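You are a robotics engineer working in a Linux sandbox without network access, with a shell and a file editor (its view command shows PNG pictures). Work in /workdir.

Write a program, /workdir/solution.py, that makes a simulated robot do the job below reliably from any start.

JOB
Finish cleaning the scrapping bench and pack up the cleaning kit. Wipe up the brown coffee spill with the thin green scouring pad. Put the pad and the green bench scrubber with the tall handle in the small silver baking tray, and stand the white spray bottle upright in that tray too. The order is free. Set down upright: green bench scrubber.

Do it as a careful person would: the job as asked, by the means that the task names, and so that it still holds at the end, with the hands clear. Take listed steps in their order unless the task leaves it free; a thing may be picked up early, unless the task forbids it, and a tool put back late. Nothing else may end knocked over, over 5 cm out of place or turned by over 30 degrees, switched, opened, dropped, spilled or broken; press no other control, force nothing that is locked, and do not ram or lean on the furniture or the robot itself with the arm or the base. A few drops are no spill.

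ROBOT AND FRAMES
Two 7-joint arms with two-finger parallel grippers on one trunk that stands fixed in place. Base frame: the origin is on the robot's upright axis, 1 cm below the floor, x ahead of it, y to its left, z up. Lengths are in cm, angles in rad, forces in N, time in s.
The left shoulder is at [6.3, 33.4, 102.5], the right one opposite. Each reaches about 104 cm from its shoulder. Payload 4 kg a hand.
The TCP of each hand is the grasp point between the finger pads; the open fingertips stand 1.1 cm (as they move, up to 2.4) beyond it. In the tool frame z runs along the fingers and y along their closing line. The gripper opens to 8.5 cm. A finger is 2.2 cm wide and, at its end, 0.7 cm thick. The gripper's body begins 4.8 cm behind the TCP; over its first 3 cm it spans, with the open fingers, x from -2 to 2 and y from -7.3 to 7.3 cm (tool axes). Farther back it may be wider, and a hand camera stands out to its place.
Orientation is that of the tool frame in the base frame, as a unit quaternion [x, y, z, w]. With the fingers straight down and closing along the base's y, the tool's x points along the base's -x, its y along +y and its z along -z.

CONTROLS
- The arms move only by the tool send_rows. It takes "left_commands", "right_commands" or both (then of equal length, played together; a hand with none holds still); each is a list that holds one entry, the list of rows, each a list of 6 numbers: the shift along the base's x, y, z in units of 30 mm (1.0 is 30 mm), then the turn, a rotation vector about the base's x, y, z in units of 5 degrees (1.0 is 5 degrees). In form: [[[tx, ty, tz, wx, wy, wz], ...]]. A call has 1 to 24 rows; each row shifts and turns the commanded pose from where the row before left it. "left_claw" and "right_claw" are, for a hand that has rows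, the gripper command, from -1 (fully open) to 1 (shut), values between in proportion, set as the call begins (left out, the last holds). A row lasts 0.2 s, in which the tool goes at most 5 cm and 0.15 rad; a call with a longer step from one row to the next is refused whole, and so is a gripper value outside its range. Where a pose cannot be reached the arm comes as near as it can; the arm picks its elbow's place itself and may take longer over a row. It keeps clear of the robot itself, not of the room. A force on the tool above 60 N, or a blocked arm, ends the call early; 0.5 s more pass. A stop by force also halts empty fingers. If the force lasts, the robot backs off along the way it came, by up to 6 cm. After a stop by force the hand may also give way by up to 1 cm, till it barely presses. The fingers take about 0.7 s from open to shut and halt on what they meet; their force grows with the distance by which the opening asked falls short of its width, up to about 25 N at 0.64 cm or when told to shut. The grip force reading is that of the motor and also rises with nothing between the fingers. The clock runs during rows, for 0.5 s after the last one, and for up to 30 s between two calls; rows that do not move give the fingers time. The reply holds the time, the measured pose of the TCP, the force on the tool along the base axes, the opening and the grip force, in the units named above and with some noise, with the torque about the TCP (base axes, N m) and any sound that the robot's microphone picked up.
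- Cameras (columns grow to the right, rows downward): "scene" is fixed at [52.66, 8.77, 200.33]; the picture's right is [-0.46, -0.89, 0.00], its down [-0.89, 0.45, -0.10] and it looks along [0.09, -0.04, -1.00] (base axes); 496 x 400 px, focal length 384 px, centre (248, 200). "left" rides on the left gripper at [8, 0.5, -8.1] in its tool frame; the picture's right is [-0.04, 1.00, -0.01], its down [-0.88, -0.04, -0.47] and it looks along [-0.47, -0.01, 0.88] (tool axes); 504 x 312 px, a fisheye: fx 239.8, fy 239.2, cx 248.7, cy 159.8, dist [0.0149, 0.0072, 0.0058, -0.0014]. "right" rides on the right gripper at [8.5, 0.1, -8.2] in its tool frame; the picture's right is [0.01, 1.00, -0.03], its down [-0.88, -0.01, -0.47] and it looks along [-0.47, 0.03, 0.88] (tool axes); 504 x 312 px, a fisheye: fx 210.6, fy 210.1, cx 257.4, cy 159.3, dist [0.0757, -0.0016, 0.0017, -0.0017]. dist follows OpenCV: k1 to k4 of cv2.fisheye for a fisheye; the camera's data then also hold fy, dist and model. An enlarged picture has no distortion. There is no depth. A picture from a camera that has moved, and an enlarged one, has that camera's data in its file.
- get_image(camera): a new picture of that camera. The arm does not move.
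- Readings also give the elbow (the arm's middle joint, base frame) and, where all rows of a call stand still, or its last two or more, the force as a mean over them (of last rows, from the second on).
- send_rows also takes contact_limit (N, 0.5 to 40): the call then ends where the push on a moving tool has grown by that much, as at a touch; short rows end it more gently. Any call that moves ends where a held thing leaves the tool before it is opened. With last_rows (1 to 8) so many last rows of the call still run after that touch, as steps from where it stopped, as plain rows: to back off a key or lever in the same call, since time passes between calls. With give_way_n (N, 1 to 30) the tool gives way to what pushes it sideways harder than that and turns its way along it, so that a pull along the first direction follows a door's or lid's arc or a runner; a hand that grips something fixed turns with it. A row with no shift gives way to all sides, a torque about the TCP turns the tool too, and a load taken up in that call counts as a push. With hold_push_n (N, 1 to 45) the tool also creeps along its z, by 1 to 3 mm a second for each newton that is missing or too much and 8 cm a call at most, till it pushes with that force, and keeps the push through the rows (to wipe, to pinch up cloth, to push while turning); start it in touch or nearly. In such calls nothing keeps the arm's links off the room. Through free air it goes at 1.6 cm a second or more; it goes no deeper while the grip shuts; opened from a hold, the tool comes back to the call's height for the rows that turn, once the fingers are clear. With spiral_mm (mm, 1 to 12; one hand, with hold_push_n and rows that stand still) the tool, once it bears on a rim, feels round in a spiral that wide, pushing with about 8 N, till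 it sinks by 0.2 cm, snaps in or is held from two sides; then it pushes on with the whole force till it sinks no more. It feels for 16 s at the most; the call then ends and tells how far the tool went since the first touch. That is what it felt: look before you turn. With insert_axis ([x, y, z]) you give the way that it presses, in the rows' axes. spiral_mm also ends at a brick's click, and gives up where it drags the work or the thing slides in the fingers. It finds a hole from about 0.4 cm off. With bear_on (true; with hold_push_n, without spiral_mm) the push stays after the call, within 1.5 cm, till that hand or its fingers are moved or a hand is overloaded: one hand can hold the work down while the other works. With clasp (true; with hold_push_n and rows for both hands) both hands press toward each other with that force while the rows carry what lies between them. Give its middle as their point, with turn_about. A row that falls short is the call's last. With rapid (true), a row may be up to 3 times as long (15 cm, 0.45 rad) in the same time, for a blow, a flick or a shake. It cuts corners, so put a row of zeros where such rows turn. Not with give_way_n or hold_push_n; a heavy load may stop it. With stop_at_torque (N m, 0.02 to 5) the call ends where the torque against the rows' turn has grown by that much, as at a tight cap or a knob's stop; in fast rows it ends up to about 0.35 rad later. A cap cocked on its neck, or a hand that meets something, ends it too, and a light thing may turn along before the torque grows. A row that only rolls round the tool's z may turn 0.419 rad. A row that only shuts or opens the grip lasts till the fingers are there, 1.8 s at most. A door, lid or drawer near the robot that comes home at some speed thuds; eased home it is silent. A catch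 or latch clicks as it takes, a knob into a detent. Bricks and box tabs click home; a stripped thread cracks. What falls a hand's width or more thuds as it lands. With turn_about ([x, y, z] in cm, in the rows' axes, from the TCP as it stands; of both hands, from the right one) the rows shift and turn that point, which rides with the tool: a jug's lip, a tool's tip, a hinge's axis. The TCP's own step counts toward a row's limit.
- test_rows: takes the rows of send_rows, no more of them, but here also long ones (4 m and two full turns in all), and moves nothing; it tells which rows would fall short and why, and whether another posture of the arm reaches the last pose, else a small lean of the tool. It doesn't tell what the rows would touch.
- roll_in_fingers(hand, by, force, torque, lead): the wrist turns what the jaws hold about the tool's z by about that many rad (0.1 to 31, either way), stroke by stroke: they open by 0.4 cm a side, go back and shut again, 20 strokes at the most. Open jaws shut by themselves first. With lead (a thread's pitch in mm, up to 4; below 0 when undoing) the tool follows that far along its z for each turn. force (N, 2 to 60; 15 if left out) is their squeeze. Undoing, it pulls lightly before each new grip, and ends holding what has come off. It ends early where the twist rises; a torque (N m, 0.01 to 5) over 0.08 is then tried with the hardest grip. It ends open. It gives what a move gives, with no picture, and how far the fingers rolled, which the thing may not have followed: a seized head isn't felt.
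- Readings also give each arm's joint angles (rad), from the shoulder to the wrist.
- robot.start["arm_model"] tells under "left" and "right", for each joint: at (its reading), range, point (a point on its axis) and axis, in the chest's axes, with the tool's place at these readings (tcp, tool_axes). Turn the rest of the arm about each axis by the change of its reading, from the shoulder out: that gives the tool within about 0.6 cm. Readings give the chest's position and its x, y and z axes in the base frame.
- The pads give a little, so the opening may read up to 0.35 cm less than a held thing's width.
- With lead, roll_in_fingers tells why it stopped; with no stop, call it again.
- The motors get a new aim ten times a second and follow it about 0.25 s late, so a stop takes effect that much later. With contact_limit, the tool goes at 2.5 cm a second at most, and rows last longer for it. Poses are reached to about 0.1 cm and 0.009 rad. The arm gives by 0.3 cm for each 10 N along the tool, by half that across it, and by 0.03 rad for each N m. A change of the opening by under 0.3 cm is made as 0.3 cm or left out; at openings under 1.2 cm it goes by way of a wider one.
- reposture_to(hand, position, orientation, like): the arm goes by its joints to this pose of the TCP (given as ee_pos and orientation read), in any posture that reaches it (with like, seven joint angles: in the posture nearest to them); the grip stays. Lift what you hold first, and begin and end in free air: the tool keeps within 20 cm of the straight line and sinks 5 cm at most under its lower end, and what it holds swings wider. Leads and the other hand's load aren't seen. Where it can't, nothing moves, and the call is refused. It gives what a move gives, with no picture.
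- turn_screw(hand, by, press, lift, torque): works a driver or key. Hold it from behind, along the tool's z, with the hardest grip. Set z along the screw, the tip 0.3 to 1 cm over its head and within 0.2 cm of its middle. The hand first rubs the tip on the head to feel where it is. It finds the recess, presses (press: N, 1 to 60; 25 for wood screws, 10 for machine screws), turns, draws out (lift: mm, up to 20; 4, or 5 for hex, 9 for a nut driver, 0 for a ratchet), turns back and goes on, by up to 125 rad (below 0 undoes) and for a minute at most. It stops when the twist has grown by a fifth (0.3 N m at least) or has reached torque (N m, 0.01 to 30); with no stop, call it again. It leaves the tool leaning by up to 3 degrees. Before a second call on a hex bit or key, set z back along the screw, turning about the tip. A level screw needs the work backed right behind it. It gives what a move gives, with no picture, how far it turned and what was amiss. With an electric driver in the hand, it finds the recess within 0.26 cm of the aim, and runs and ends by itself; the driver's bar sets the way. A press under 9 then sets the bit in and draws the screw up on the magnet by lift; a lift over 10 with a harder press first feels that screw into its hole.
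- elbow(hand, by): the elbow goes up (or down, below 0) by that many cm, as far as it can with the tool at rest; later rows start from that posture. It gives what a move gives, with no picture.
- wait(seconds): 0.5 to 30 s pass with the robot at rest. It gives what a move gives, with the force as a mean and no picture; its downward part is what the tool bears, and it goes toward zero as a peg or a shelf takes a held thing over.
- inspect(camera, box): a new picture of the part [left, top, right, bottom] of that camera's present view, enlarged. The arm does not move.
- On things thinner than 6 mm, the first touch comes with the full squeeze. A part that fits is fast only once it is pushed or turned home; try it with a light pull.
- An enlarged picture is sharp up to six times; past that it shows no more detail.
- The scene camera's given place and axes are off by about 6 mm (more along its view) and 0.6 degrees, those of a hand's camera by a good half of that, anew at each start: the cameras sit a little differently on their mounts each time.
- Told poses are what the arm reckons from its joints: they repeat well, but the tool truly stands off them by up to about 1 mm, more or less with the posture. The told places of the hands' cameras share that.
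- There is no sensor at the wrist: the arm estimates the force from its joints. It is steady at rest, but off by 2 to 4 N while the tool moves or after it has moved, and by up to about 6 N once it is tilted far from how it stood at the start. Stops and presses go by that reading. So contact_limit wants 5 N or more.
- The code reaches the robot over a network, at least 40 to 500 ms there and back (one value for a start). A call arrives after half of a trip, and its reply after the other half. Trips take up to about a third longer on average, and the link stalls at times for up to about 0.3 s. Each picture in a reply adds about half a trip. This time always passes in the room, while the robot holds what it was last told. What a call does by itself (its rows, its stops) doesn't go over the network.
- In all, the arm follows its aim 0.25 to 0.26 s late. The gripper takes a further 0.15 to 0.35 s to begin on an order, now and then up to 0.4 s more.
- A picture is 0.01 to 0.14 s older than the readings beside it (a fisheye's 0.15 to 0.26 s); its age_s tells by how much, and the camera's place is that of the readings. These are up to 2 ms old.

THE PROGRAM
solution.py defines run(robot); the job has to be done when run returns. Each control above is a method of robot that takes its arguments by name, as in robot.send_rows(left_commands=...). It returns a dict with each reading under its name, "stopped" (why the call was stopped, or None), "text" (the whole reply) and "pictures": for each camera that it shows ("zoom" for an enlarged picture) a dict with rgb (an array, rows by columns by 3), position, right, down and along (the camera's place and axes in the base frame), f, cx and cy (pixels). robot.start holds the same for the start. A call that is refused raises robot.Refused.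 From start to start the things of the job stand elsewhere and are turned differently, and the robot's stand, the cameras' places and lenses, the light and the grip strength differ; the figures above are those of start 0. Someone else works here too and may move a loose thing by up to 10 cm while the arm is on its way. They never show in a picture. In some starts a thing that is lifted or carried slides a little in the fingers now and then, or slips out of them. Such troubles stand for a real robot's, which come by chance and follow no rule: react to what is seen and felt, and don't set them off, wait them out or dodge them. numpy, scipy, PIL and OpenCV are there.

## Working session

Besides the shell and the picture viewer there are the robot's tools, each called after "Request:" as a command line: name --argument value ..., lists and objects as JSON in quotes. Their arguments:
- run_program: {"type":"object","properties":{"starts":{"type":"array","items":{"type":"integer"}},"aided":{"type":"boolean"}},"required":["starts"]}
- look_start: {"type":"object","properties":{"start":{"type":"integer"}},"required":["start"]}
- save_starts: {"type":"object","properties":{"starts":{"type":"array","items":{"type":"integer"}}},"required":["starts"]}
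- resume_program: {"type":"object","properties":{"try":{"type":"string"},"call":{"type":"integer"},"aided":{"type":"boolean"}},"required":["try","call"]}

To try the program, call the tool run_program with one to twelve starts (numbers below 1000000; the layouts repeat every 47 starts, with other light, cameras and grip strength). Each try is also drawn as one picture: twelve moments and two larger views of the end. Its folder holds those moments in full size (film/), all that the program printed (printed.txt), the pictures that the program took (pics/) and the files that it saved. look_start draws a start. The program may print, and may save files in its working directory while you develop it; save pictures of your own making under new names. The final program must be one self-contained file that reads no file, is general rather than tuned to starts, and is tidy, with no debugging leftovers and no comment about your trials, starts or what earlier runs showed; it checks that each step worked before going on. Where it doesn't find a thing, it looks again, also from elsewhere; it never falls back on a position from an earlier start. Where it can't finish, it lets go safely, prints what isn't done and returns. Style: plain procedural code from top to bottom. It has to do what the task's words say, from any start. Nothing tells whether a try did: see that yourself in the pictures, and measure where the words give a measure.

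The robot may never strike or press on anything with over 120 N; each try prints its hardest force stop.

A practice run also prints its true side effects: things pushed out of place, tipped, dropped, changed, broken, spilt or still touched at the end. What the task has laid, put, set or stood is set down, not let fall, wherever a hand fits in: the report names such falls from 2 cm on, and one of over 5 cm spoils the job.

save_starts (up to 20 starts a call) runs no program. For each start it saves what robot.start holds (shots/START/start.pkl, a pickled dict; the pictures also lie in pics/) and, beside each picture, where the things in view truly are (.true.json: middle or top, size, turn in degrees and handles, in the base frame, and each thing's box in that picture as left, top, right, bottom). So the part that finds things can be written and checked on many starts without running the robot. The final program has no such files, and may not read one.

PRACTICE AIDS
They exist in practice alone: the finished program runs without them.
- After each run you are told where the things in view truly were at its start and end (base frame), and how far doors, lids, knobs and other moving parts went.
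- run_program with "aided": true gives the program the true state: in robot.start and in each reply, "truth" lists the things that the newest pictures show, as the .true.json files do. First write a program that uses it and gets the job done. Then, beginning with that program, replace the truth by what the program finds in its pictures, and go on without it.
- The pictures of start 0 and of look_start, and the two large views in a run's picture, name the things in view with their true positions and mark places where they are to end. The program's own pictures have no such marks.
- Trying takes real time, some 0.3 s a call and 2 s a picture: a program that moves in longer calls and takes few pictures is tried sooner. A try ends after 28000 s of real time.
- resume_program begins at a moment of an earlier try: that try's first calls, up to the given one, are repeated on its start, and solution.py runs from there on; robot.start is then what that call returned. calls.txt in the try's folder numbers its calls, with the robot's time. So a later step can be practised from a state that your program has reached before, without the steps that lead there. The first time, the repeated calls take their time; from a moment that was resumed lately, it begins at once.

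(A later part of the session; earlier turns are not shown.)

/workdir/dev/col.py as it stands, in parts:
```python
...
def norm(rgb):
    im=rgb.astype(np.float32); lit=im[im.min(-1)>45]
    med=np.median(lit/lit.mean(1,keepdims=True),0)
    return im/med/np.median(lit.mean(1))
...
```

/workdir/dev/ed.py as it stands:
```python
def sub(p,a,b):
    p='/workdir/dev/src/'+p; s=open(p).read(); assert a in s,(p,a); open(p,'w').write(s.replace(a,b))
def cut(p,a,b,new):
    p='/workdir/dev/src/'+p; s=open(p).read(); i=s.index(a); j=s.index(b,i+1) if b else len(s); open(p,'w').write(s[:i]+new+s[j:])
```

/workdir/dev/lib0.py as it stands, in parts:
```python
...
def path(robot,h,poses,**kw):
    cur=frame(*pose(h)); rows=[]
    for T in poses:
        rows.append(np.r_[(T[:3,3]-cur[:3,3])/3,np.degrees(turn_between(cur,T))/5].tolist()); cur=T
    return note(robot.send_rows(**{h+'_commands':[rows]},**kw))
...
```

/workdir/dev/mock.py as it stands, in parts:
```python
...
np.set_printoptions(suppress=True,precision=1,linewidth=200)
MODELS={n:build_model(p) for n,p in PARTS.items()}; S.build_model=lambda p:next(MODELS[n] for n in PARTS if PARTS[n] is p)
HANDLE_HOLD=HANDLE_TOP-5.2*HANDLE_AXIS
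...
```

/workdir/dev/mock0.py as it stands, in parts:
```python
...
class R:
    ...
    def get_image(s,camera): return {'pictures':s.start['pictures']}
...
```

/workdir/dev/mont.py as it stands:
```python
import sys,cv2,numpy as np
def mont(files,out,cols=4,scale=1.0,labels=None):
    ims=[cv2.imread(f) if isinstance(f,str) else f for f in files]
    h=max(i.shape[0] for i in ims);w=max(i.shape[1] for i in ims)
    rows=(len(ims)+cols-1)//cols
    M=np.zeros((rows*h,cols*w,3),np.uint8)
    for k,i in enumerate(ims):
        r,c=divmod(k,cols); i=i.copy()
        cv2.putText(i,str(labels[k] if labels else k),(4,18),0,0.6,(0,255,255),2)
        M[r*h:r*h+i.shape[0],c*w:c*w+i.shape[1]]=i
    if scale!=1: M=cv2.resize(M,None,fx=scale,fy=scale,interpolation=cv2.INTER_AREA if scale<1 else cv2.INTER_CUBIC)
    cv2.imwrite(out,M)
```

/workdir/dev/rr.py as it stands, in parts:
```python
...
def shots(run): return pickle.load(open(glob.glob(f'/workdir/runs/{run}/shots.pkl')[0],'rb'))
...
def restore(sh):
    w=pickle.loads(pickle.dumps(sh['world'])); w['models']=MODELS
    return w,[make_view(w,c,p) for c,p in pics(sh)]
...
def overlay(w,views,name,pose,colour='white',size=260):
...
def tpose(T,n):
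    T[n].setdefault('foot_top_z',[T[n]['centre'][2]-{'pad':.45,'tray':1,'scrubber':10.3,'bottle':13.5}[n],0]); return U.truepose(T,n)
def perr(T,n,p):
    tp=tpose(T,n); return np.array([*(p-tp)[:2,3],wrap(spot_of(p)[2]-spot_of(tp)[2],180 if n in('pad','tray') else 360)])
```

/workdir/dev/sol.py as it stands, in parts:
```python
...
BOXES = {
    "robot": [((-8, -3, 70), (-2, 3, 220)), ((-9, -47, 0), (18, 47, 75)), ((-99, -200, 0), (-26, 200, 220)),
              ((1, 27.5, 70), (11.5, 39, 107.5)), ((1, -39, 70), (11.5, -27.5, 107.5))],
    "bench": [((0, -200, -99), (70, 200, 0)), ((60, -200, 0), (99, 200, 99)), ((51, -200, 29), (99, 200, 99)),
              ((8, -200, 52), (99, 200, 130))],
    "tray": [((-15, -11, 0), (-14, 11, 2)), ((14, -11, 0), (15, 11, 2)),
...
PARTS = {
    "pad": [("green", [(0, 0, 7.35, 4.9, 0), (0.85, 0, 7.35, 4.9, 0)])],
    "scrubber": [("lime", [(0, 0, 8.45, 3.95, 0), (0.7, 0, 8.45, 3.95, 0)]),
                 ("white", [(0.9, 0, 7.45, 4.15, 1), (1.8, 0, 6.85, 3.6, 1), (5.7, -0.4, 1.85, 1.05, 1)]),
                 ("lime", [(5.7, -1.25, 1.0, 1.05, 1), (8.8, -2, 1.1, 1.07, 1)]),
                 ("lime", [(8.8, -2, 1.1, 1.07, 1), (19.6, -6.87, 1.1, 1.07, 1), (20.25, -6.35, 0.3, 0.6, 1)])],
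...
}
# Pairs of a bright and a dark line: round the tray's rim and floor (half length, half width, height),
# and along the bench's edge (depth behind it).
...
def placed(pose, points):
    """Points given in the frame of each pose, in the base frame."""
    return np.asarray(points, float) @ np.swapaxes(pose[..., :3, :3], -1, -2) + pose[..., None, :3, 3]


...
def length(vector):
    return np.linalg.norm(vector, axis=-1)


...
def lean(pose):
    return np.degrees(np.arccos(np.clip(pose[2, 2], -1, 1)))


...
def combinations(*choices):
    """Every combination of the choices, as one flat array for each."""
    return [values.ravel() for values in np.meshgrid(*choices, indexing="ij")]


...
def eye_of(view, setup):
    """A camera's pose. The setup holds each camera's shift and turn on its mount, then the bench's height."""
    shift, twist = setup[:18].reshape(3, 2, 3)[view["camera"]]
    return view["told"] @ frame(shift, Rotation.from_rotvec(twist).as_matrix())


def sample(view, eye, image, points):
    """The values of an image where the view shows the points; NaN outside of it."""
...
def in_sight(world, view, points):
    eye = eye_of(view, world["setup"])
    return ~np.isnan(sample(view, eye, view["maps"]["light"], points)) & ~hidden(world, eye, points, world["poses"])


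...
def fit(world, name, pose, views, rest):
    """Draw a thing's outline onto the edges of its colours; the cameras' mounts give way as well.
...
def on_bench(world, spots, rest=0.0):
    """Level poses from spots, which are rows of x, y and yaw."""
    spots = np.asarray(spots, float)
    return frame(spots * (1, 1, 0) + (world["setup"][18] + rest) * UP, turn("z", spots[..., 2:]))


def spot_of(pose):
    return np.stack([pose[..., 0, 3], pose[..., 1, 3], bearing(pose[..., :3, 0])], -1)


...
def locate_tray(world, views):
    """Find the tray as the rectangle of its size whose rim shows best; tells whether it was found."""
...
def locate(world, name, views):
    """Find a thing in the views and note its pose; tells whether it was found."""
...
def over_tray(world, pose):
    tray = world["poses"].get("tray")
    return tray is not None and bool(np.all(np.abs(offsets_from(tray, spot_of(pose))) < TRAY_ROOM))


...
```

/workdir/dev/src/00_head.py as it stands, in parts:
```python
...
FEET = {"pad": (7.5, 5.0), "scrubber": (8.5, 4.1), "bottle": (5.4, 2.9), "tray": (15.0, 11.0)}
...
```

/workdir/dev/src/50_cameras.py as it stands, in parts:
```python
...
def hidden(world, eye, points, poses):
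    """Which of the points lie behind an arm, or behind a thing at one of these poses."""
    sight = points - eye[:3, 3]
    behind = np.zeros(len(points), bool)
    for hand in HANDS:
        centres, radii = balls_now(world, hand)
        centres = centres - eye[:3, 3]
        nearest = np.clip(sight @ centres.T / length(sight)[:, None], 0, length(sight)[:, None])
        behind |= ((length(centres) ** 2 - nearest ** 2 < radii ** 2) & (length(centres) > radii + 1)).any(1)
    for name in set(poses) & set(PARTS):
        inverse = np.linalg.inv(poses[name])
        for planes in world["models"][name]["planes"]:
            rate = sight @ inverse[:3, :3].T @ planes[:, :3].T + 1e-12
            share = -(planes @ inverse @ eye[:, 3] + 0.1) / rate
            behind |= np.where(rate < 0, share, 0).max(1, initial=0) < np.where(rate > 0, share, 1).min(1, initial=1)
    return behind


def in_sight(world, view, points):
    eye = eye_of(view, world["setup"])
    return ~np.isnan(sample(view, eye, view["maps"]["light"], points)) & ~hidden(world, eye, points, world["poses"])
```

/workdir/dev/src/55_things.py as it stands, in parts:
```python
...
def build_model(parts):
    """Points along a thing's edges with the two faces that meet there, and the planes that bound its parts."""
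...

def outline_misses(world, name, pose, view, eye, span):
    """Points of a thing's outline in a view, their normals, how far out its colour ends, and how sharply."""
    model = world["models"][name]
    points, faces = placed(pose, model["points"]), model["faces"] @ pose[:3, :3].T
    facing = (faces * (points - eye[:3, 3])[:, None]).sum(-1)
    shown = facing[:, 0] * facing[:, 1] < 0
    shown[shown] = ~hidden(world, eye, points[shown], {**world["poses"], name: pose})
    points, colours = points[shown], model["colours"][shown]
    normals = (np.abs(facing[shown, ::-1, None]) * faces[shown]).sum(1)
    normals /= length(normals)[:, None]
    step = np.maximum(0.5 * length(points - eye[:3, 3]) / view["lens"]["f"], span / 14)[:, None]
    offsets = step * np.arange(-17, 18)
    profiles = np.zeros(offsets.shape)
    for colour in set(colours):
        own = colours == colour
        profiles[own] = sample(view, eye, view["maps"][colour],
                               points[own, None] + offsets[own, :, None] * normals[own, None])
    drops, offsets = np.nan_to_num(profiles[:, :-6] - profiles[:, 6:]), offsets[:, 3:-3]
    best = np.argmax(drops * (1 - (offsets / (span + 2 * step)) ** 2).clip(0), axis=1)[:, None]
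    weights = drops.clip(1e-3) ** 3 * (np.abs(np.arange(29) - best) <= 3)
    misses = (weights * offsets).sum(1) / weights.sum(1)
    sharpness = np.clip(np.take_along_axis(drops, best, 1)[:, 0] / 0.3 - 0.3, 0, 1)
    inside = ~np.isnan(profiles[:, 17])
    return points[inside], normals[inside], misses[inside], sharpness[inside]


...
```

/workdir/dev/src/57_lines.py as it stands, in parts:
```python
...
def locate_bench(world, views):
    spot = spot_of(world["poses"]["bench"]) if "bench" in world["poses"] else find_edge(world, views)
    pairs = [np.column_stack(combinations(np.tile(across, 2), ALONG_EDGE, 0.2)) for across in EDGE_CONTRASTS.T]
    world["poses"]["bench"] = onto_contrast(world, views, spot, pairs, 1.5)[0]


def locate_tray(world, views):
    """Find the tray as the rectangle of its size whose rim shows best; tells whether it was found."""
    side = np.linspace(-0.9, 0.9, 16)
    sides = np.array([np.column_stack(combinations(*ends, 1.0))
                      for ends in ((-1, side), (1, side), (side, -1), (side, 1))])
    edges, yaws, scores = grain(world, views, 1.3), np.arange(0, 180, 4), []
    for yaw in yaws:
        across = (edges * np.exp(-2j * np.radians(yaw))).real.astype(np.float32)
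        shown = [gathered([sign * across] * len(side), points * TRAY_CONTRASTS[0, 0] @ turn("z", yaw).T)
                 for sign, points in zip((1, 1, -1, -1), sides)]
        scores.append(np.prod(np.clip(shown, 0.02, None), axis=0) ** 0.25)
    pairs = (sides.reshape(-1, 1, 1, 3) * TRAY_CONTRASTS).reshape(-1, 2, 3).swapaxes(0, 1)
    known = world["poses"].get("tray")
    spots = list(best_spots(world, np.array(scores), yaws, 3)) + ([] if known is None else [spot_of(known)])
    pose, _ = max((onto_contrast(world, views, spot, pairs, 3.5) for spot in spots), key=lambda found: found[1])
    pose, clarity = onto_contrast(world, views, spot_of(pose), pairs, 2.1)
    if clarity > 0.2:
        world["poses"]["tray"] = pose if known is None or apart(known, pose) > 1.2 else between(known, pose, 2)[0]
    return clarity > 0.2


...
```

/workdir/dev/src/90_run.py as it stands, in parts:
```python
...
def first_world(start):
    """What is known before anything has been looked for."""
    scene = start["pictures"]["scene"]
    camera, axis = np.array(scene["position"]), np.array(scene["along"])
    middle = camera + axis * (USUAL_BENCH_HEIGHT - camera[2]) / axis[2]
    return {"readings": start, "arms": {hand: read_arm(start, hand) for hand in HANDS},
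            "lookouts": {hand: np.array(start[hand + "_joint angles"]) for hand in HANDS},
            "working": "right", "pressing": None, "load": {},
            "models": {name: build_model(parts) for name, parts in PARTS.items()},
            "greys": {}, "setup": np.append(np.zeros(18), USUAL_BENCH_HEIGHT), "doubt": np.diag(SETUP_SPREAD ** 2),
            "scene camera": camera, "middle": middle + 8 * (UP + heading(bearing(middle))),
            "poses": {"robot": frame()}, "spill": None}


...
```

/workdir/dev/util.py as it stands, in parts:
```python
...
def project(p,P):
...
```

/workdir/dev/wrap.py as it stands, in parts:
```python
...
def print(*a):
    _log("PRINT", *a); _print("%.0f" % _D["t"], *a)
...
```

```bash
cd /workdir/dev; ./lg.sh 015_start1 161 192 | cut -c1-130; echo; ./lg.sh 015_start28 128 150 | cut -c1-130; echo;  ./lg.sh 015_start24 153 176 | cut -c1-130
```

```text
161 send l 1 [96.6 -4.7 110.8] F[-2 -1 -0] w3.49 {left_claw: 1.0}
162 send l 2 [96.7 -4.8 110.8] F[-2 -0 -5] w3.49 in[-4.9 0.2 1.1] z13.5 tilt0
163 send l 24 [85.8 -0.2 111.7] F[-2 -3 -8] w3.13 in[-5.2 0.3 1.4] z14.1 tilt5
164 send l 6 [83.1 1.0 111.7] F[0 -2 -7] w3.13 in[-5.2 0.2 1.3] z14.1 tilt5
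165 send l 5 [83.2 0.8 115.3] F[-1 -4 -7] w2.95 in[-6.2 0.2 0.8] z16.7 tilt1
165 set_down
    #27 bottle m0.69 [83.5 0.5 78.9] err [-0.2 -0.2 -0.0] yaw 0.9 lean 1.3/1
169 send l 13 [74.7 18.1 116.4] F[-1 -2 -7] w2.92 in[-6.2 0.2 -0.5] z17.8 tilt2
    #28 bottle m0.71 [74.5 18.2 92.0] err [-0.2 -0.2 0.0] yaw 1.0 lean 1.5/2
173 send l 7 [71.0 27.1 116.6] F[-2 -2 -7] w2.92 in[-6.3 0.2 -0.6] z17.9 tilt0
    #29 bottle m0.73 [70.5 26.5 106.5] err [-0.1 -0.2 0.0] yaw 0.5 lean 0.7/0
177 send l 9 [66.7 37.7 116.5] F[1 -1 -9] w2.92 in[-6.3 0.2 -0.6] z17.8 tilt1
    #30 bottle m0.71 [66.1 37.4 122.9] err [-0.1 -0.2 -0.1] yaw -0.1 lean 0.5/1
181 send l 1 [66.7 37.6 116.5] F[2 -0 -8] w2.92 in[-6.2 0.2 -0.6] z17.9 tilt0
182 send l 4 [66.5 37.6 113.8] F[1 2 -7] w2.92 in[-6.3 0.2 -0.5] z15.1 tilt0
183 send l 10 [66.7 37.6 112.5] F[0 -0 -2] w2.92 {cl: 5} STOP8 force on the tool changed in[-6.3 0.2 -0.6] z13.8 tilt0
183 let_go left
184 send l 1 [66.7 37.7 112.5] F[-1 2 2] w4.43 {left_claw: -0.04}
185 send l 1 [66.6 37.6 112.5] F[-1 2 0] w8.53 {left_claw: -1.0}
186 send l 7 [59.3 30.8 112.4] F[0 1 -5] w8.53
187 repo l 59 14 107 
188 repo l 40 -5 111 
189 repo l 47 4 111 
190 repo l 49 35 127 
190 survey

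    #19 bottle m0.68 [90.3 -19.1 -9.5] err [-0.1 0.1 -0.1] yaw 0.5 lean 2.0/2
    #19 tray [57.6 23.3 1.3] err [-0.8 -0.1 0.0] yaw 0.3 
129 send r 13 [76.2 -1.1 114.1] F[-2 2 -9] w3.68 in[-4.1 -0.0 0.3] z18.0 tilt0
    #20 bottle m0.62 [65.3 1.3 25.5] err [-0.3 0.3 0.1] yaw 5.5 lean 31.6/31
    #20 bottle [65.3 1.3 25.5] err [-0.3 0.3 0.1] yaw 5.5 lean 31.6/31
    #20 tray [57.5 23.3 1.3] err [-0.9 -0.1 0.0] yaw 0.3 
133 send r 13 [68.8 5.1 119.0] F[-3 1 -7] w2.41 in[-9.5 -0.0 -4.0] z17.2 tilt14
    #21 bottle m0.66 [72.8 0.9 14.6] err [-0.3 0.1 -0.0] yaw -0.4 lean 12.6/14
    #21 tray [57.4 23.3 1.4] err [-1.0 -0.1 0.0] yaw 0.5 
137 send r 12 [62.0 17.8 120.1] F[-2 1 -8] w2.41 in[-9.5 0.0 -3.9] z17.9 tilt1
    #22 bottle m0.71 [64.2 17.5 1.5] err [-0.2 0.1 0.0] yaw -0.5 lean 0.9/1
    #22 tray [57.4 23.3 1.5] err [-1.0 -0.1 0.0] yaw 0.5 
141 send r 1 [62.0 17.8 120.2] F[-3 1 -9] w2.41 in[-9.5 -0.0 -3.9] z18.0 tilt1
142 send r 4 [62.1 17.9 117.4] F[-4 1 -7] w2.41 in[-9.5 -0.0 -3.9] z15.2 tilt1
143 send r 10 [62.1 17.8 116.1] F[-2 2 -5] w2.41 {cl: 5} STOP8 force on the tool changed in[-9.5 0.0 -3.9] z14.0 tilt1
143 let_go right
144 send r 1 [62.1 17.8 116.0] F[-3 2 1] w3.87 {right_claw: 0.08}
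145 send r 1 [62.1 17.8 116.0] F[-3 2 1] w8.52 {right_claw: -1.0}
146 send r 7 [53.7 17.4 110.6] F[-2 1 0] w8.52
147 repo r 20 13 161 
148 repo r 39 1 129 
149 repo r 52 -27 130 
149 survey

153 send r 1 [98.5 -11.8 110.4] F[0 -2 2] w3.04 {right_claw: 1.0}
154 send r 2 [98.7 -11.8 110.5] F[-0 -2 -5] w3.04 in[-5.7 -0.1 1.3] z13.5 tilt1
155 send r 22 [88.5 -14.2 111.4] F[-0 -2 -8] w3.12 in[-6.2 -0.2 1.6] z13.9 tilt1
156 send r 5 [88.5 -14.2 114.9] F[-1 -1 -8] w3.12 in[-6.3 -0.2 1.6] z17.3 tilt1
156 set_down
    #28 bottle m0.54 [90.1 -13.7 -138.4] err [0.1 -0.1 -0.1] yaw -0.4 lean 1.3/1
160 send r 8 [79.2 -9.6 115.6] F[-1 0 -7] w3.12 in[-6.3 -0.3 1.6] z18.0 tilt1
    #29 bottle m0.56 [80.3 -9.7 -141.5] err [0.0 -0.0 -0.1] yaw -0.5 lean 0.7/1
164 send r 10 [66.7 -3.3 115.7] F[1 -1 -6] w3.25 in[-8.4 -0.0 -0.3] z16.0 tilt11
    #30 bottle m0.63 [63.5 -3.9 -145.3] err [-0.0 0.0 -0.2] yaw 0.7 lean 11.3/12
168 send r 6 [67.0 -3.3 117.7] F[1 0 -7] w3.25 in[-8.4 -0.0 -0.2] z18.1 tilt1
    #31 bottle m0.59 [68.4 -3.3 -144.7] err [0.1 -0.1 -0.3] yaw 0.3 lean 0.9/1
172 send r 1 [66.8 -3.2 117.8] F[0 -1 -7] w3.25 in[-8.4 -0.1 -0.3] z18.2 tilt1
173 send r 5 [66.9 -3.3 114.6] F[-0 -1 -6] w3.25 in[-8.4 -0.1 -0.3] z15.0 tilt1
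174 send r 10 [66.9 -3.4 113.2] F[0 0 -2] w3.25 {cl: 5} STOP10 force on the tool change in[-8.5 -0.0 -0.3] z13.5 tilt1
174 let_go right
175 send r 1 [66.9 -3.4 113.1] F[1 1 -0] w4.76 {right_claw: -0.12}
176 send r 1 [67.0 -3.3 113.1] F[2 1 1] w8.53 {right_claw: -1.0}
```

```bash
cd /workdir; cat > solution.py <<'E'
import numpy as np
def run(robot):
    def show(r):
        b=[t for t in r.get('truth',[]) if t['name'].endswith('bottle')]
        print(round(r.get('t',0),2), r.get('right_width'), np.round(r['right_ee_pos'],1) if 'right_ee_pos' in r else '', b and (b[0]['centre'],b[0].get('tilt')))
    show(robot.start)
    for i in range(12): show(robot.get_image(camera='right'))
    show(robot.wait(seconds=0.5))
E
```

```text
(no output)
```

Request:
resume_program --try "015_start28" --call 129 --aided true

```text
start 28: the program ran to its end; ended at 325 s after 13 calls; force stops 0; side effects: sanitiser spray is still touched; picture: runs/017_start28/film.png
truly, at the start (base frame, cm): scouring pad middle [90.6, 14.9, 92.6], turned -26.0 degrees; baking tray middle [58.4, 23.4, 93.1], turned 1.0 degrees; bench scrubber middle [67.4, 54.2, 102.3], turned 79.0 degrees; sanitiser bottle middle [99.4, -17.7, 105.6], turned -11.0 degrees
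truly, at the end (base frame, cm): scouring pad middle [64.4, 27.4, 93.0], turned 0.0 degrees; baking tray middle [58.4, 23.4, 93.1], turned 1.0 degrees; bench scrubber middle [67.4, 54.2, 102.3], turned 79.0 degrees; sanitiser bottle middle [72.4, 0.0, 106.0], turned 20.0 degrees; sanitiser bottle trigger middle [73.9, -1.8, 115.5], turned to -0.0 degrees (shut 0.0, open 20.0)
truly, parts that move: sanitiser bottle trigger turns from 0 (shut) to 20 (open) degrees: -0 at the start, -0 to -0 on the way, -0 at the end; mug cupboard right door turns from 0 (shut) to 105 (open) degrees: 0 at the start, 0 to 0 on the way, 0 at the end
316.3 3.68 [ 76.1  -1.1 114.1] ([76.9, -0.9, 110.1], 0)
0 None  ([72.7, 0.2, 106.0], 32)
0 None  ([72.4, 0.0, 106.0], 31)
0 None  ([72.4, 0.0, 106.0], 31)
0 None  ([72.4, 0.0, 106.0], 31)
0 None  ([72.4, 0.0, 106.0], 31)
0 None  ([72.4, 0.0, 106.0], 31)
0 None  ([72.4, 0.0, 106.0], 31)
0 None  ([72.4, 0.0, 106.0], 31)
0 None  ([72.4, 0.0, 106.0], 31)
0 None  ([72.4, 0.0, 106.0], 31)
0 None  ([72.4, 0.0, 106.0], 31)
0 None  ([72.4, 0.0, 106.0], 31)
325.1 3.48 [ 76.   -1.1 115. ] ([72.4, 0.0, 106.0], 31)
```

```bash
cd /workdir/dev; ./lg.sh 015_start24 0 112 | cut -c1-100 | grep -v "repo\|drag$\|press_pad" | sed 's/lean.*//'
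```

```text
2 survey
    #0 pad m0.80 [82.5 -3.9 114.2] err [-0.4 -0.3 0.5] yaw 0.2 
5 wipe_spill
5 slide_pad over_spill
6 send r 1 [50.3 -29.5 128.4] F[2 -1 0] w8.04 {right_claw: -0.88}
    #1 pad m0.79 [83.1 -4.0 113.8] err [0.2 -0.4 -0.0] yaw -0.2 
11 send r 5 [83.1 -4.0 95.1] F[1 -0 1] w8.04
12 send r 10 [83.1 -4.0 93.0] F[1 -2 5] w8.04 {cl: 6}
13 send r 24 [76.5 -4.1 93.0] F[3 0 4] w8.04
14 send r 24 [69.8 -5.1 93.0] F[3 1 4] w8.04
15 send r 24 [63.1 -5.8 93.1] F[5 -0 6] w8.08
16 send r 5 [61.7 -5.9 93.1] F[5 1 5] w8.12
    #2 pad NOT FOUND m0.31 [61.7 -5.9 119.4] err [7.8 4.7 0.4] yaw 23.4 
18 PRINT Trouble: the pad is out of sight
19 send r 4 [61.5 -6.0 96.8] F[2 1 -0] w8.04
20 survey
    #3 pad m0.79 [53.9 -10.8 -82.8] err [0.3 -0.2 0.1] yaw 0.2 
23 wipe_spill
23 slide_pad over_spill
    #4 pad m0.77 [53.8 -10.5 -82.8] err [0.2 0.1 -0.0] yaw 0.2 
28 send r 5 [53.8 -10.5 94.6] F[1 0 1] w8.04
29 send r 9 [53.8 -10.5 93.3] F[2 -0 3] w8.04 {cl: 6} STOP9 force on the tool changed
30 send r 24 [55.5 -8.9 93.3] F[1 -2 4] w8.04
31 send r 24 [52.3 -13.6 93.3] F[2 2 2] w8.04
32 send r 1 [52.2 -13.8 93.3] F[2 3 3] w8.04
    #5 pad m0.81 [52.5 -13.4 -82.8] err [0.1 0.2 -0.0] yaw 0.2 
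35 send r 24 [52.2 -10.4 93.3] F[0 2 1] w8.04
36 send r 24 [53.7 -11.6 93.3] F[-0 -2 3] w8.04
37 send r 12 [53.3 -8.2 93.3] F[2 -2 2] w8.04
    #6 pad m0.82 [53.6 -8.1 -83.0] err [0.2 0.1 -0.1] yaw 0.0 
39 slide_pad edge_places
40 send r 24 [51.6 -14.5 93.3] F[0 2 2] w8.04
41 send r 8 [51.3 -16.6 93.3] F[1 2 3] w8.04
    #7 pad m0.61 [51.8 -15.2 -65.6] err [0.2 0.2 -0.1] yaw -0.6 
44 send r 4 [51.2 -16.6 97.2] F[2 1 -2] w8.04
    #8 pad m0.69 [51.7 -15.5 -65.0] err [0.1 0.0 -0.1] yaw -0.0 
49 send r 4 [52.0 -14.8 94.7] F[1 1 2] w8.04
50 send r 10 [52.0 -14.8 93.5] F[0 -1 2] w8.04 {cl: 6} STOP9 force on the tool changed
51 send r 24 [52.1 -21.2 93.5] F[0 4 3] w8.04
52 send r 24 [50.6 -27.4 93.5] F[2 3 2] w8.04
53 send r 9 [48.6 -28.7 93.5] F[4 1 3] w8.04
    #9 pad m0.70 [48.6 -28.0 -29.9] err [0.1 0.1 -0.1] yaw 0.1 
56 send r 4 [48.5 -28.7 97.5] F[3 2 -2] w8.04
    #10 pad m0.64 [48.6 -28.1 -29.9] err [0.2 0.0 -0.1] yaw 0.1 
61 send r 4 [48.4 -27.4 94.8] F[-1 2 2] w8.04
62 send r 10 [48.5 -27.3 93.5] F[1 1 2] w8.04 {cl: 6} STOP9 force on the tool changed
63 send r 5 [48.5 -28.4 93.5] F[1 3 3] w8.04
    #11 pad m0.67 [48.7 -29.1 -25.0] err [0.1 0.1 -0.1] yaw -1.0 
66 send r 4 [48.5 -28.5 97.5] F[1 0 -1] w8.04
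67 survey
    #12 pad m0.63 [48.7 -29.1 -25.0] err [0.2 0.2 -0.1] yaw -0.0 
70 pack_pad
70 slide_pad edge_places
70 pinch_pad
71 send l 1 [48.0 40.7 127.0] F[1 1 -0] w3.80 {left_claw: 0.11}
    #13 pad m0.53 [48.6 -29.1 -24.9] err [0.1 0.2 0.1] yaw 0.1 
78 send l 5 [40.5 -25.2 91.8] F[-0 1 -1] w3.80
79 send l 5 [42.7 -26.4 91.8] F[1 1 -0] w3.80 {cl: 9}
80 send l 1 [42.7 -26.4 91.7] F[1 1 -1] w0.40 {left_claw: 1.0}
81 send l 9 [42.7 -26.4 100.8] F[2 1 -1] w0.40 in[-0.2 0.1 6.5] z9.6 tilt0
82 send l 3 [46.4 -28.1 101.7] F[1 1 -0] w0.40 in[-0.2 0.1 6.5] z10.5 tilt0
82 lay_pad
    #14 pad m0.56 [52.2 -30.9 -25.1] err [0.0 0.1 -0.2] yaw -0.1 
    #15 pad NOT FOUND m0.26 [58.9 22.5 -19.4] err [-0.2 0.1 -0.0] yaw -0.4 
    #15 pad NOT FOUND [58.9 22.5 -19.4] err [-0.2 0.1 -0.0] yaw -0.4 
91 send l 1 [55.6 23.9 106.7] F[0 -0 1] w0.40 in[-0.1 0.0 6.5] z10.5 tilt50
92 send l 8 [55.6 23.7 102.9] F[-0 1 1] w0.40 {cl: 8} in[-0.1 0.0 6.5] z6.6 tilt50
93 send l 4 [56.7 23.5 103.7] F[2 1 2] w4.00 {left_claw: 0.06}
94 send l 15 [50.7 25.4 95.2] F[0 1 1] w4.00
95 send l 4 [49.3 25.9 95.7] F[1 1 2] w4.00
96 send l 7 [48.3 26.3 101.6] F[1 0 1] w4.00
97 survey
    #16 pad m0.64 [56.6 23.3 -19.1] err [0.2 -0.1 -0.0] yaw -0.1 
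100 pick_up
101 send l 1 [48.0 40.7 127.0] F[-0 -0 -1] w5.60 {left_claw: -0.32}
    #17 scrubber m0.67 [85.2 27.4 91.0] err [-0.0 -0.1 0.1] yaw 0.0 
108 send l 6 [82.0 27.1 108.5] F[-1 -1 -0] w5.60
    #18 scrubber m0.67 [85.2 27.4 90.7] err [0.0 -0.1 0.1] yaw -0.3 
111 send l 4 [84.6 23.9 105.6] F[0 1 2] w5.60
```

```bash
cd /workdir/dev; cat > errs.py <<'E'
import sys,glob,re,numpy as np
for f in sorted(glob.glob(f'/workdir/runs/{sys.argv[1]}_*/log.txt')):
    out=[]; v=''
    for l in open(f):
        p=l.split()
        if len(p)>3 and p[2]=='views': v=p[3]
        m=re.search(r'(pad|tray|scrubber|bottle) (OK|NOT FOUND) (m\S+)?.*err \[(.*?)\] yaw (\S+) lean (\S+)/(\d+)',l)
        if m:
            e=np.array(m[4].split(),float); d=np.linalg.norm(e[:2]); y=abs(float(m[5])); le=abs(float(m[6])-float(m[7]))
            if m[2]!='OK': out.append(f'{v}{m[1][:3]}:NF{(m[3] or "")[2:]}')
            elif v!='#0' and (d>.65 or y>3 or le>2.9): out.append(f'{v}{m[1][:3]}:{d:.1f},{y:.0f},{le:.0f}')
    print(f.split('/')[3][4:],len(out),' '.join(out[:14]))
E
python errs.py 015
```

```text
start0 2 #12pad:NF.24 #12pad:NF
start1 2 #14pad:NF.31 #14pad:NF
start10 23 #10pad:0.3,2,7 #10pad:0.3,2,7 #11pad:1.1,4,0 #11pad:1.1,4,0 #19bot:NF.14 #20bot:NF.18 #21bot:NF.24 #22bot:NF.16 #23bot:NF.17 #24bot:NF.15 #25bot:NF.23 #26bot:NF.15 #27bot:NF.16 #28bot:NF.17
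start12 4 #1tra:0.7,0,0 #14pad:NF.17 #14pad:NF #33tra:1.7,0,0
start14 0 
start17 3 #14pad:NF.27 #14pad:NF #21pad:NF.31
start21 26 #13bot:0.5,0,4 #13bot:0.5,0,4 #14bot:NF.13 #15bot:NF.14 #16bot:NF.14 #17bot:NF.12 #18bot:NF.13 #19bot:NF.14 #20bot:NF.13 #21bot:NF.13 #22bot:NF.13 #23bot:NF.15 #24bot:NF.13 #25bot:NF.13
start24 6 #2pad:NF.31 #15pad:NF.26 #15pad:NF #37pad:0.6,2,9 #39pad:0.2,0,6 #45pad:0.2,0,6
start26 0 
start28 13 #14pad:NF.22 #14pad:NF #16tra:0.7,0,0 #19tra:0.8,0,0 #20bot:0.4,6,1 #20bot:0.4,6,1 #20tra:0.9,0,0 #21tra:1.0,0,0 #22tra:1.0,0,0 #23tra:0.9,0,0 #24tra:1.0,0,0 #28tra:0.7,0,0 #30tra:0.7,0,0
start4 2 #11pad:NF.25 #11pad:NF
start5 2 #13pad:NF.17 #13pad:NF
```

```bash
cd /workdir/dev; cat >> rr.py <<'E'
def proj(w,v,pts):
    eye=eye_of(v,w['setup']); return U.project({**v['lens'],'position':eye[:3,3],'right':eye[:3,0],'down':eye[:3,1],'along':eye[:3,2]},np.array(pts,float))
def trayshow(w,views,poses,size=330):
    out=[]
    for v in views:
        cs=[proj(w,v,placed(p,[(15,11,1.8),(-15,11,1.8),(-15,-11,1.8),(15,-11,1.8)])) for p in poses]; uv=cs[0]
        c=np.clip((uv.min(0)+uv.max(0))/2,0,500); r=min(np.ptp(uv,axis=0).max()*.6,200); k=size/2/r
        M=np.array([[k,0,size/2-k*(c[0]-.5)],[0,k,size/2-k*(c[1]-.5)]]); a=cv2.warpAffine(v['lens']['rgb'][:,:,::-1],M,(size,size),flags=cv2.INTER_CUBIC)
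        for uv,col in zip(cs,((0,0,255),(255,0,0))):
            for q in uv: cv2.circle(a,tuple(int(x) for x in (q-c)*k+size/2),2,col,-1)
        out.append(a)
    return np.hstack(out+[out[0]*0]*(3-len(out)))
E
python - <<'E'
from rr import *
rows=[]
for run,k in (('015_start28',21),('015_start12',33)):
    sh=shots(run); w,v=restore(sh[k]); tp=tpose(sh[k]['truth'],'tray'); del w['poses']['tray']; print(locate_tray(w,v),perr(sh[k]['truth'],'tray',w['poses']['tray']))
    rows.append(trayshow(w,v,[tp,w['poses']['tray']]))
cv2.imwrite('/tmp/v.png',np.vstack(rows))
E
```

```text
True [-1.01 -0.07  0.8 ]
True [-1.19 -1.18 -0.3 ]
```

View /tmp/v.png

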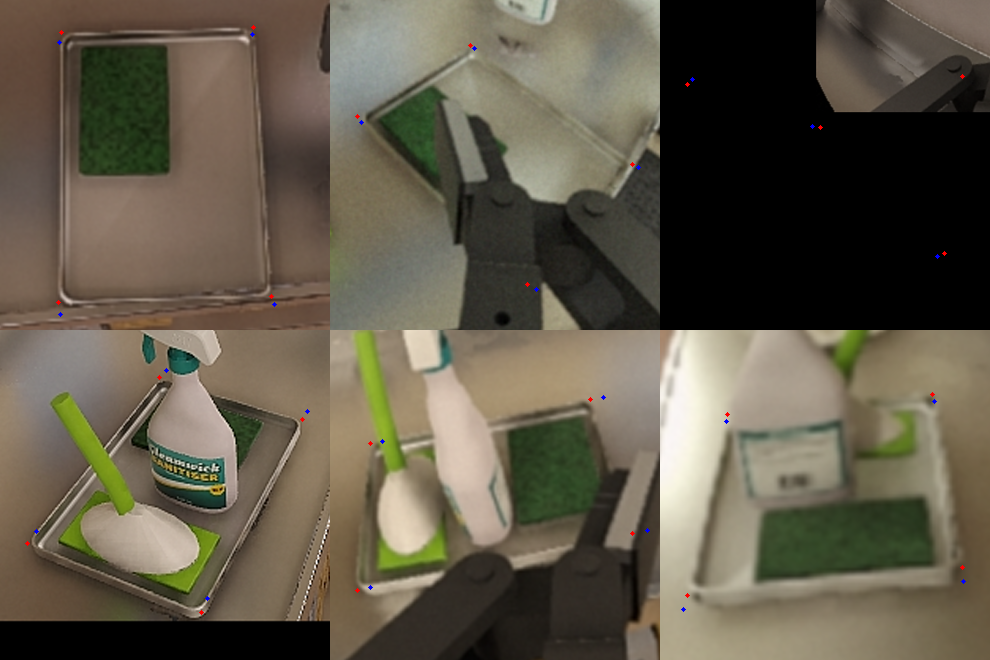

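```bash
cd /workdir/dev; cat > t7.py <<'E'
from rr import *
import os
side=np.linspace(-.9,.9,16)
sides=np.array([np.column_stack(combinations(*e,1.0)) for e in ((-1,side),(1,side),(side,-1),(side,1))])
normals=np.array([(-1,0,0),(1,0,0),(0,-1,0),(0,1,0)],float)
offs=np.arange(-3.0,2.21,.05)
D=[]
for d in sorted(glob.glob('/workdir/runs/01[45]_*')):
    run=os.path.basename(d); sh=shots(run)[:40]
    for k,s in enumerate(sh[:-1]):
        if len(s['pics'])<3 or 'tray' not in s['truth']: continue
        w,v=restore(s); nx=sh[k+1]['world']; w['setup']=nx['setup']
        for n in PARTS:
            if n in s['truth'] and s['truth'][n].get('tilt',0)<5 and 'yaw' in s['truth'][n]: w['poses'][n]=tpose(s['truth'],n)
        tp=on_bench(w,spot_of(tpose(s['truth'],'tray'))); prof=np.zeros((3,2,4,16,len(offs)),np.float16); shown=np.zeros((3,2,4,16),bool); eyes=[]
        for i,vw in enumerate(v):
            eye=eye_of(vw,w['setup']); eyes.append((np.linalg.inv(tp)@eye)[:3,3])
            for j,h in enumerate((1.7,.5)):
                P=sides*(15,11,h); prof[i,j]=sample(vw,eye,vw['maps']['light'],placed(tp,P[:,:,None]+offs[:,None]*normals[:,None,None]))
                shown[i,j]=in_sight(w,vw,placed(tp,(P-.1*normals[:,None]-.7*j*normals[:,None]).reshape(-1,3))).reshape(4,16)
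        D.append((run,k,prof,shown,np.array(eyes),sum(over_tray({'poses':{'tray':tp}},w['poses'][n]) for n in PARTS if n in w['poses'])))
pickle.dump((offs,D),open('trayprof.pkl','wb')); print(len(D))
E
time python t7.py
cat > t8.py <<'E'
import pickle,numpy as np
offs,D=pickle.load(open('trayprof.pkl','rb'))
sh=np.arange(-1.4,1.41,.1); ix=lambda o:np.round((o-offs[0])/.05).astype(int)
def sidescore(prof,shown,pairs,g=10):
    prof=prof.astype(np.float32); tot=0; cnt=0
    for j,a,b in pairs:
        c=np.stack([prof[:,j,s][...,ix(a+sg*sh)]-prof[:,j,s][...,ix(b+sg*sh)] for s,sg in enumerate((-1,1,-1,1))],1)
        tot=tot+(np.nan_to_num(np.tanh(g*c)).clip(0)*shown[:,j,...,None]).sum(2); cnt=cnt+shown[:,j].sum(2)
    return tot,cnt
P0=[(0,-.1,.3),(0,-.1,.25),(1,-1,-.6),(1,-.6,-1)]
def rep(name,E):
    E=np.array(E); e=np.abs(E).max(1); n=np.array([d[5] for d in D]); print(name,'med %.2f'%np.median(e),'>.5: %d/%d empty %d/%d'%((e>.55).sum(),len(e),(e[n==0]>.55).sum(),(n==0).sum()),sorted({d[0][2:] for d,x in zip(D,e) if x>.55}))
if __name__=='__main__':
    S=[sidescore(d[2],d[3],P0) for d in D]
    rep('sum',[sh[t.sum(0).reshape(2,2,-1).sum(1).argmax(1)] for t,c in S])
    rep('geo',[sh[(t.sum(0)+1).reshape(2,2,-1).prod(1).argmax(1)] for t,c in S])
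    rep('geoview',[sh[np.sqrt((t+.3).reshape(3,2,2,-1).prod(2)).sum(0).argmax(1)] for t,c in S])
    rep('sqrt',[sh[np.sqrt(t).reshape(3,2,2,-1).sum((0,2)).argmax(1)] for t,c in S])
    E=[];last=None
    for d,(t,c) in zip(D,S):
        acc=t.sum(0).reshape(2,2,-1).sum(1)+(acc*.95 if d[0]==last else 0); last=d[0]; E.append(sh[acc.argmax(1)])
    rep('acc',E)
E
python t8.py
```

```text
381
sum med 0.10 >.5: 25/381 empty 5/187 ['4_start0', '4_start3', '5_start0', '5_start12', '5_start17', '5_start26', '5_start28']
geo med 0.10 >.5: 26/381 empty 5/187 ['4_start0', '4_start3', '5_start0', '5_start12', '5_start26', '5_start28']
geoview med 0.10 >.5: 18/381 empty 6/187 ['4_start0', '5_start0', '5_start1', '5_start12', '5_start17', '5_start24', '5_start26', '5_start28']
sqrt med 0.10 >.5: 24/381 empty 6/187 ['4_start0', '5_start0', '5_start12', '5_start17', '5_start26', '5_start28']
acc med 0.10 >.5: 10/381 empty 10/187 ['4_start0', '5_start0', '5_start12']
real	0m44.864s
user	0m40.209s
sys	0m1.085s
```

```bash
cd /workdir/dev; cat > t9.py <<'E'
from t8 import *
cands=[(j,round(a,2),round(a+d,2)) for j in (0,1) for a in np.arange(-1.2,.41,.1) for d in (.4,-.4)]
import os
if not os.path.exists('trayF.npy'):
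    F=[]
    for d in D:
        p=d[2].astype(np.float32); F.append([[sidescore(p,d[3],[c],g)[0] for c in cands] for g in (10,25)])
    np.save('trayF.npy',np.array(F,np.float16))
F=np.load('trayF.npy').astype(np.float32)
tgt=np.abs(sh)<.26
def loss(S):
    S=S/(S.mean(-1,keepdims=True)+5); return min(-np.log((np.exp(k*S)[...,tgt].sum(-1)/np.exp(k*S).sum(-1))+1e-3).mean() for k in (3,6,10))
for gi in (0,1):
  for wv in ((1,1,1),(1,.5,.5)):
    G=np.einsum('ncvsk,v->ncsk',F[:,gi],np.array(wv)).reshape(len(D),len(cands),2,2,-1).sum(3); ch=[]
    for it in range(6):
        b=min(range(len(cands)),key=lambda c:loss(G[:,ch+[c]].sum(1))); ch.append(b)
        if it in(1,3,5): rep(f'{gi}{wv} {[cands[c] for c in ch[-2:]]} {loss(G[:,ch].sum(1)):.3f}'.replace('np.float64',''),sh[G[:,ch].sum(1).argmax(-1)])
E
time python t9.py | cut -c1-210
```

```text
0(1, 1, 1) [(0, (0.0), (0.4)), (1, (-0.7), (-1.1))] 0.131 med 0.10 >.5: 3/381 empty 3/187 ['5_start0', '5_start12']
0(1, 1, 1) [(0, (-0.1), (0.3)), (1, (-0.2), (0.2))] 0.118 med 0.10 >.5: 1/381 empty 1/187 ['5_start12']
0(1, 1, 1) [(0, (-0.1), (-0.5)), (1, (-0.6), (-1.0))] 0.108 med 0.10 >.5: 1/381 empty 1/187 ['5_start12']
0(1, 0.5, 0.5) [(0, (-0.1), (0.3)), (1, (-0.7), (-1.1))] 0.133 med 0.10 >.5: 6/381 empty 6/187 ['4_start0', '5_start0', '5_start12']
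0(1, 0.5, 0.5) [(0, (-0.1), (0.3)), (1, (-0.6), (-1.0))] 0.127 med 0.10 >.5: 3/381 empty 3/187 ['4_start0', '5_start0', '5_start12']
0(1, 0.5, 0.5) [(0, (-0.1), (0.3)), (1, (-0.7), (-1.1))] 0.124 med 0.10 >.5: 3/381 empty 3/187 ['4_start0', '5_start0', '5_start12']
1(1, 1, 1) [(0, (0.0), (0.4)), (1, (-0.7), (-1.1))] 0.192 med 0.20 >.5: 2/381 empty 1/187 ['5_start12', '5_start24']
1(1, 1, 1) [(0, (-0.1), (-0.5)), (1, (-0.3), (0.1))] 0.157 med 0.10 >.5: 2/381 empty 2/187 ['5_start0', '5_start12']
1(1, 1, 1) [(0, (0.1), (0.5)), (0, (-0.2), (0.2))] 0.143 med 0.10 >.5: 4/381 empty 4/187 ['4_start0', '5_start0', '5_start12']
1(1, 0.5, 0.5) [(0, (-0.1), (0.3)), (1, (-0.7), (-1.1))] 0.201 med 0.20 >.5: 4/381 empty 4/187 ['4_start0', '5_start0', '5_start12']
1(1, 0.5, 0.5) [(0, (0.1), (0.5)), (1, (-0.4), (0.0))] 0.164 med 0.10 >.5: 3/381 empty 3/187 ['5_start0', '5_start12']
1(1, 0.5, 0.5) [(1, (0.1), (0.5)), (0, (0.2), (0.6))] 0.148 med 0.10 >.5: 8/381 empty 8/187 ['4_start0', '5_start0', '5_start12']
real	0m7.387s
user	0m6.993s
sys	0m0.217s
```

```bash
cd /workdir/dev; python - <<'E'
from ed import *
cut('00_head.py','# Pairs of a bright','EDGE_CONTRASTS','''# Pairs of a bright and a dark line: round the tray (how far each lies outside its outline, and their height),
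# and along the bench's edge (how far each lies behind it).
TRAY_CONTRASTS = [(0.0, 0.4, 1.7), (-0.1, 0.3, 1.7), (-0.1, -0.5, 1.7),
                  (-0.7, -1.1, 0.5), (-0.6, -1.0, 0.5), (-0.2, 0.2, 0.5)]
''')
sub('57_lines.py','points * TRAY_CONTRASTS[0, 0] @','points * (*FEET["tray"], 0) @')
sub('57_lines.py','''    pairs = (sides.reshape(-1, 1, 1, 3) * TRAY_CONTRASTS).reshape(-1, 2, 3).swapaxes(0, 1)
''','''    sizes = [[(*np.add(FEET["tray"], out), height) for out in outs] for *outs, height in TRAY_CONTRASTS]
    pairs = (sides.reshape(-1, 1, 1, 3) * sizes).reshape(-1, 2, 3).swapaxes(0, 1)
''')
E
cat > t5.py <<'E'
from rr import *
import os
oc=S.onto_contrast; L=[]
def f(*a): r=oc(*a); L.append(r); return r
S.onto_contrast=f; good=[];bad=[];fails=[]
for d in sorted(glob.glob('/workdir/runs/01[45]_*')):
    run=os.path.basename(d); sh=shots(run)[:40]
    for k,s in list(enumerate(sh))[::4]:
        if len(s['pics'])<3 or 'tray' not in s['truth']: continue
        w,v=restore(s); w['poses'].pop('tray',0)
        if k==0: [locate(w,n,v) for n in PARTS]; locate_bench(w,v)
        L.clear(); ok=locate_tray(w,v)
        for p,c in L[:-1]:
            e=perr(s['truth'],'tray',p)
            if length(e[:2])>3: bad.append(c)
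        e=perr(s['truth'],'tray',L[-1][0])
        if length(e[:2])<3: good.append(L[-1][1])
        if not ok or length(e[:2])>.65: fails.append(f'{run[2:]}#{k} {ok} {e} {L[-1][1]:.2f}')
print(np.sort(good)[:10],np.sort(bad)[-10:],len(good)); print(*fails,sep='\n')
E
time python t5.py
python - <<'E'
from rr import *
sh=shots('015_start24'); rows=[]
for k in (37,45):
    w,v=restore(sh[k]); tp=tpose(sh[k]['truth'],'pad'); a=fit(w,'pad',tp,v,.35); b=fit(w,'pad',a['pose'],v,None); print(a['match'],a['evidence'],b['match'],b['evidence'],lean(b['pose']),(b['pose']-tp)[:3,3])
    rows.append(overlay(w,v,'pad',a['pose'],'green',200))
cv2.imwrite('/tmp/v.png',np.vstack(rows))
E
```

```text
[0.22 0.24 0.25 0.26 0.26 0.28 0.28 0.28 0.28 0.29] [0.16 0.16 0.16 0.16 0.16 0.16 0.16 0.17 0.17 0.17] 111
4_start0#0 True [0.68 0.65 0.  ] 0.32
4_start0#20 True [-0.97 -0.09  0.4 ] 0.38
4_start2#24 True [ 0.89 -0.95 -5.9 ] 0.24
5_start28#16 True [-0.9  -0.16  0.6 ] 0.36
5_start28#28 True [-0.89 -0.15  0.3 ] 0.35
0.1309180468900825 -11.900949451661997 0.16613168575417886 -9.55617299581122 10.71450499672943 [-0.92  1.06 -0.6 ]
0.5504825054074364 49.58685097333854 0.6420471308110296 66.41053067679637 5.567951602436274 [ 0.15 -0.05 -0.13]Traceback (most recent call last):
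  File "<stdin>", line 2, in <module>
  File "/workdir/dev/ed.py", line 4, in cut
    p='/workdir/dev/src/'+p; s=open(p).read(); i=s.index(a); j=s.index(b,i+1) if b else len(s); open(p,'w').write(s[:i]+new+s[j:])
                                                 ~~~~~~~^^^
ValueError: substring not found

real	1m12.893s
user	1m10.879s
sys	0m0.928s
```

View /tmp/v.png

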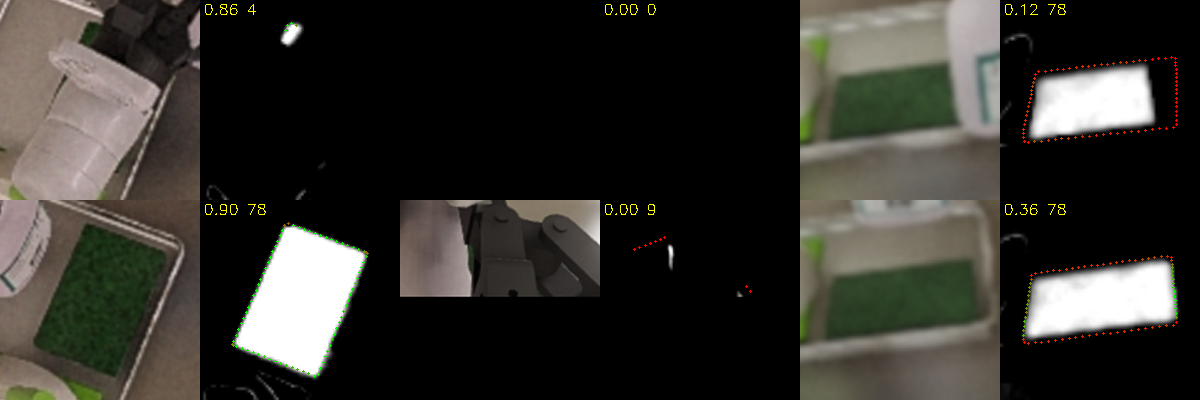

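```bash
cd /workdir/dev; python - <<'E'
from ed import *
cut('05_shapes.py','# Pairs of a bright','EDGE_CONTRASTS','''# Pairs of a bright and a dark line: round the tray (how far each lies outside its outline, and their height),
# and along the bench's edge (how far each lies behind it).
TRAY_CONTRASTS = [(0.0, 0.4, 1.7), (-0.1, 0.3, 1.7), (-0.1, -0.5, 1.7),
                  (-0.7, -1.1, 0.5), (-0.6, -1.0, 0.5), (-0.2, 0.2, 0.5)]
''')
sub('57_lines.py','points * TRAY_CONTRASTS[0, 0] @','points * (*FEET["tray"], 0) @')
sub('57_lines.py','''    pairs = (sides.reshape(-1, 1, 1, 3) * TRAY_CONTRASTS).reshape(-1, 2, 3).swapaxes(0, 1)
''','''    sizes = [[(*np.add(FEET["tray"], out), height) for out in outs] for *outs, height in TRAY_CONTRASTS]
    pairs = (sides.reshape(-1, 1, 1, 3) * sizes).reshape(-1, 2, 3).swapaxes(0, 1)
''')
sub('50_cameras.py','for name in set(poses) & set(PARTS):','for name in set(poses) & set(world["models"]):')
sub('50_cameras.py','''    return ~np.isnan(sample(view, eye, view["maps"]["light"], points)) & ~hidden(world, eye, points, world["poses"])''',
'''    things = {name: pose for name, pose in world["poses"].items() if name in PARTS}
    return ~np.isnan(sample(view, eye, view["maps"]["light"], points)) & ~hidden(world, eye, points, things)''')
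sub('55_things.py','''def outline_misses(''','''def build_models():
    walls = [np.column_stack([np.vstack([-np.eye(3), np.eye(3)]), np.append(low, np.negative(high))])
             for low, high in BOXES["tray"]]
    return {"tray": {"planes": walls}, **{name: build_model(parts) for name, parts in PARTS.items()}}


def outline_misses(''')
sub('90_run.py','''"working": "right", "pressing": None, "load": {},
            "models": {name: build_model(parts) for name, parts in PARTS.items()},''','''"working": "right", "pressing": None, "load": {}, "models": build_models(),''')
for f in ('rr.py','mock.py'):
    s=open(f).read().replace('MODELS={n:build_model(p) for n,p in PARTS.items()}','MODELS=build_models()'); open(f,'w').write(s)
E
time python t5.py
python - <<'E'
from rr import *
sh=shots('015_start24'); rows=[]
for k in (37,39,45):
    w,v=restore(sh[k]); locate(w,'bottle',v); tp=tpose(sh[k]['truth'],'pad'); a=fit(w,'pad',tp,v,.35); b=fit(w,'pad',a['pose'],v,None); print(a['match'],a['evidence'],b['match'],b['evidence'],lean(b['pose']),(b['pose']-tp)[:3,3])
E
```

```text
[0.15 0.25 0.26 0.29 0.31 0.32 0.33 0.34 0.34 0.35] [0.18 0.18 0.18 0.19 0.19 0.2  0.2  0.2  0.23 0.23] 111
5_start17#20 False [-1.81 -1.4  -0.4 ] 0.15
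5_start17#28 True [-1.09 -0.74 -1.4 ] 0.26
0.39098827004092046 9.504354852250625 0.6481461881322074 23.299894159139196 2.5050353855939935 [ 0.22 -0.36 -0.47]
0.6372554996832217 54.75106945280003 0.7703833155189161 73.17596406576176 1.9266760071779478 [ 0.18 -0.03 -0.58]
0.6493040845352761 56.54630859575615 0.7813486800474653 75.73960464702486 1.2204224592962012 [ 0.16  0.05 -0.66]
real	1m15.299s
user	1m14.698s
sys	0m0.766s
```

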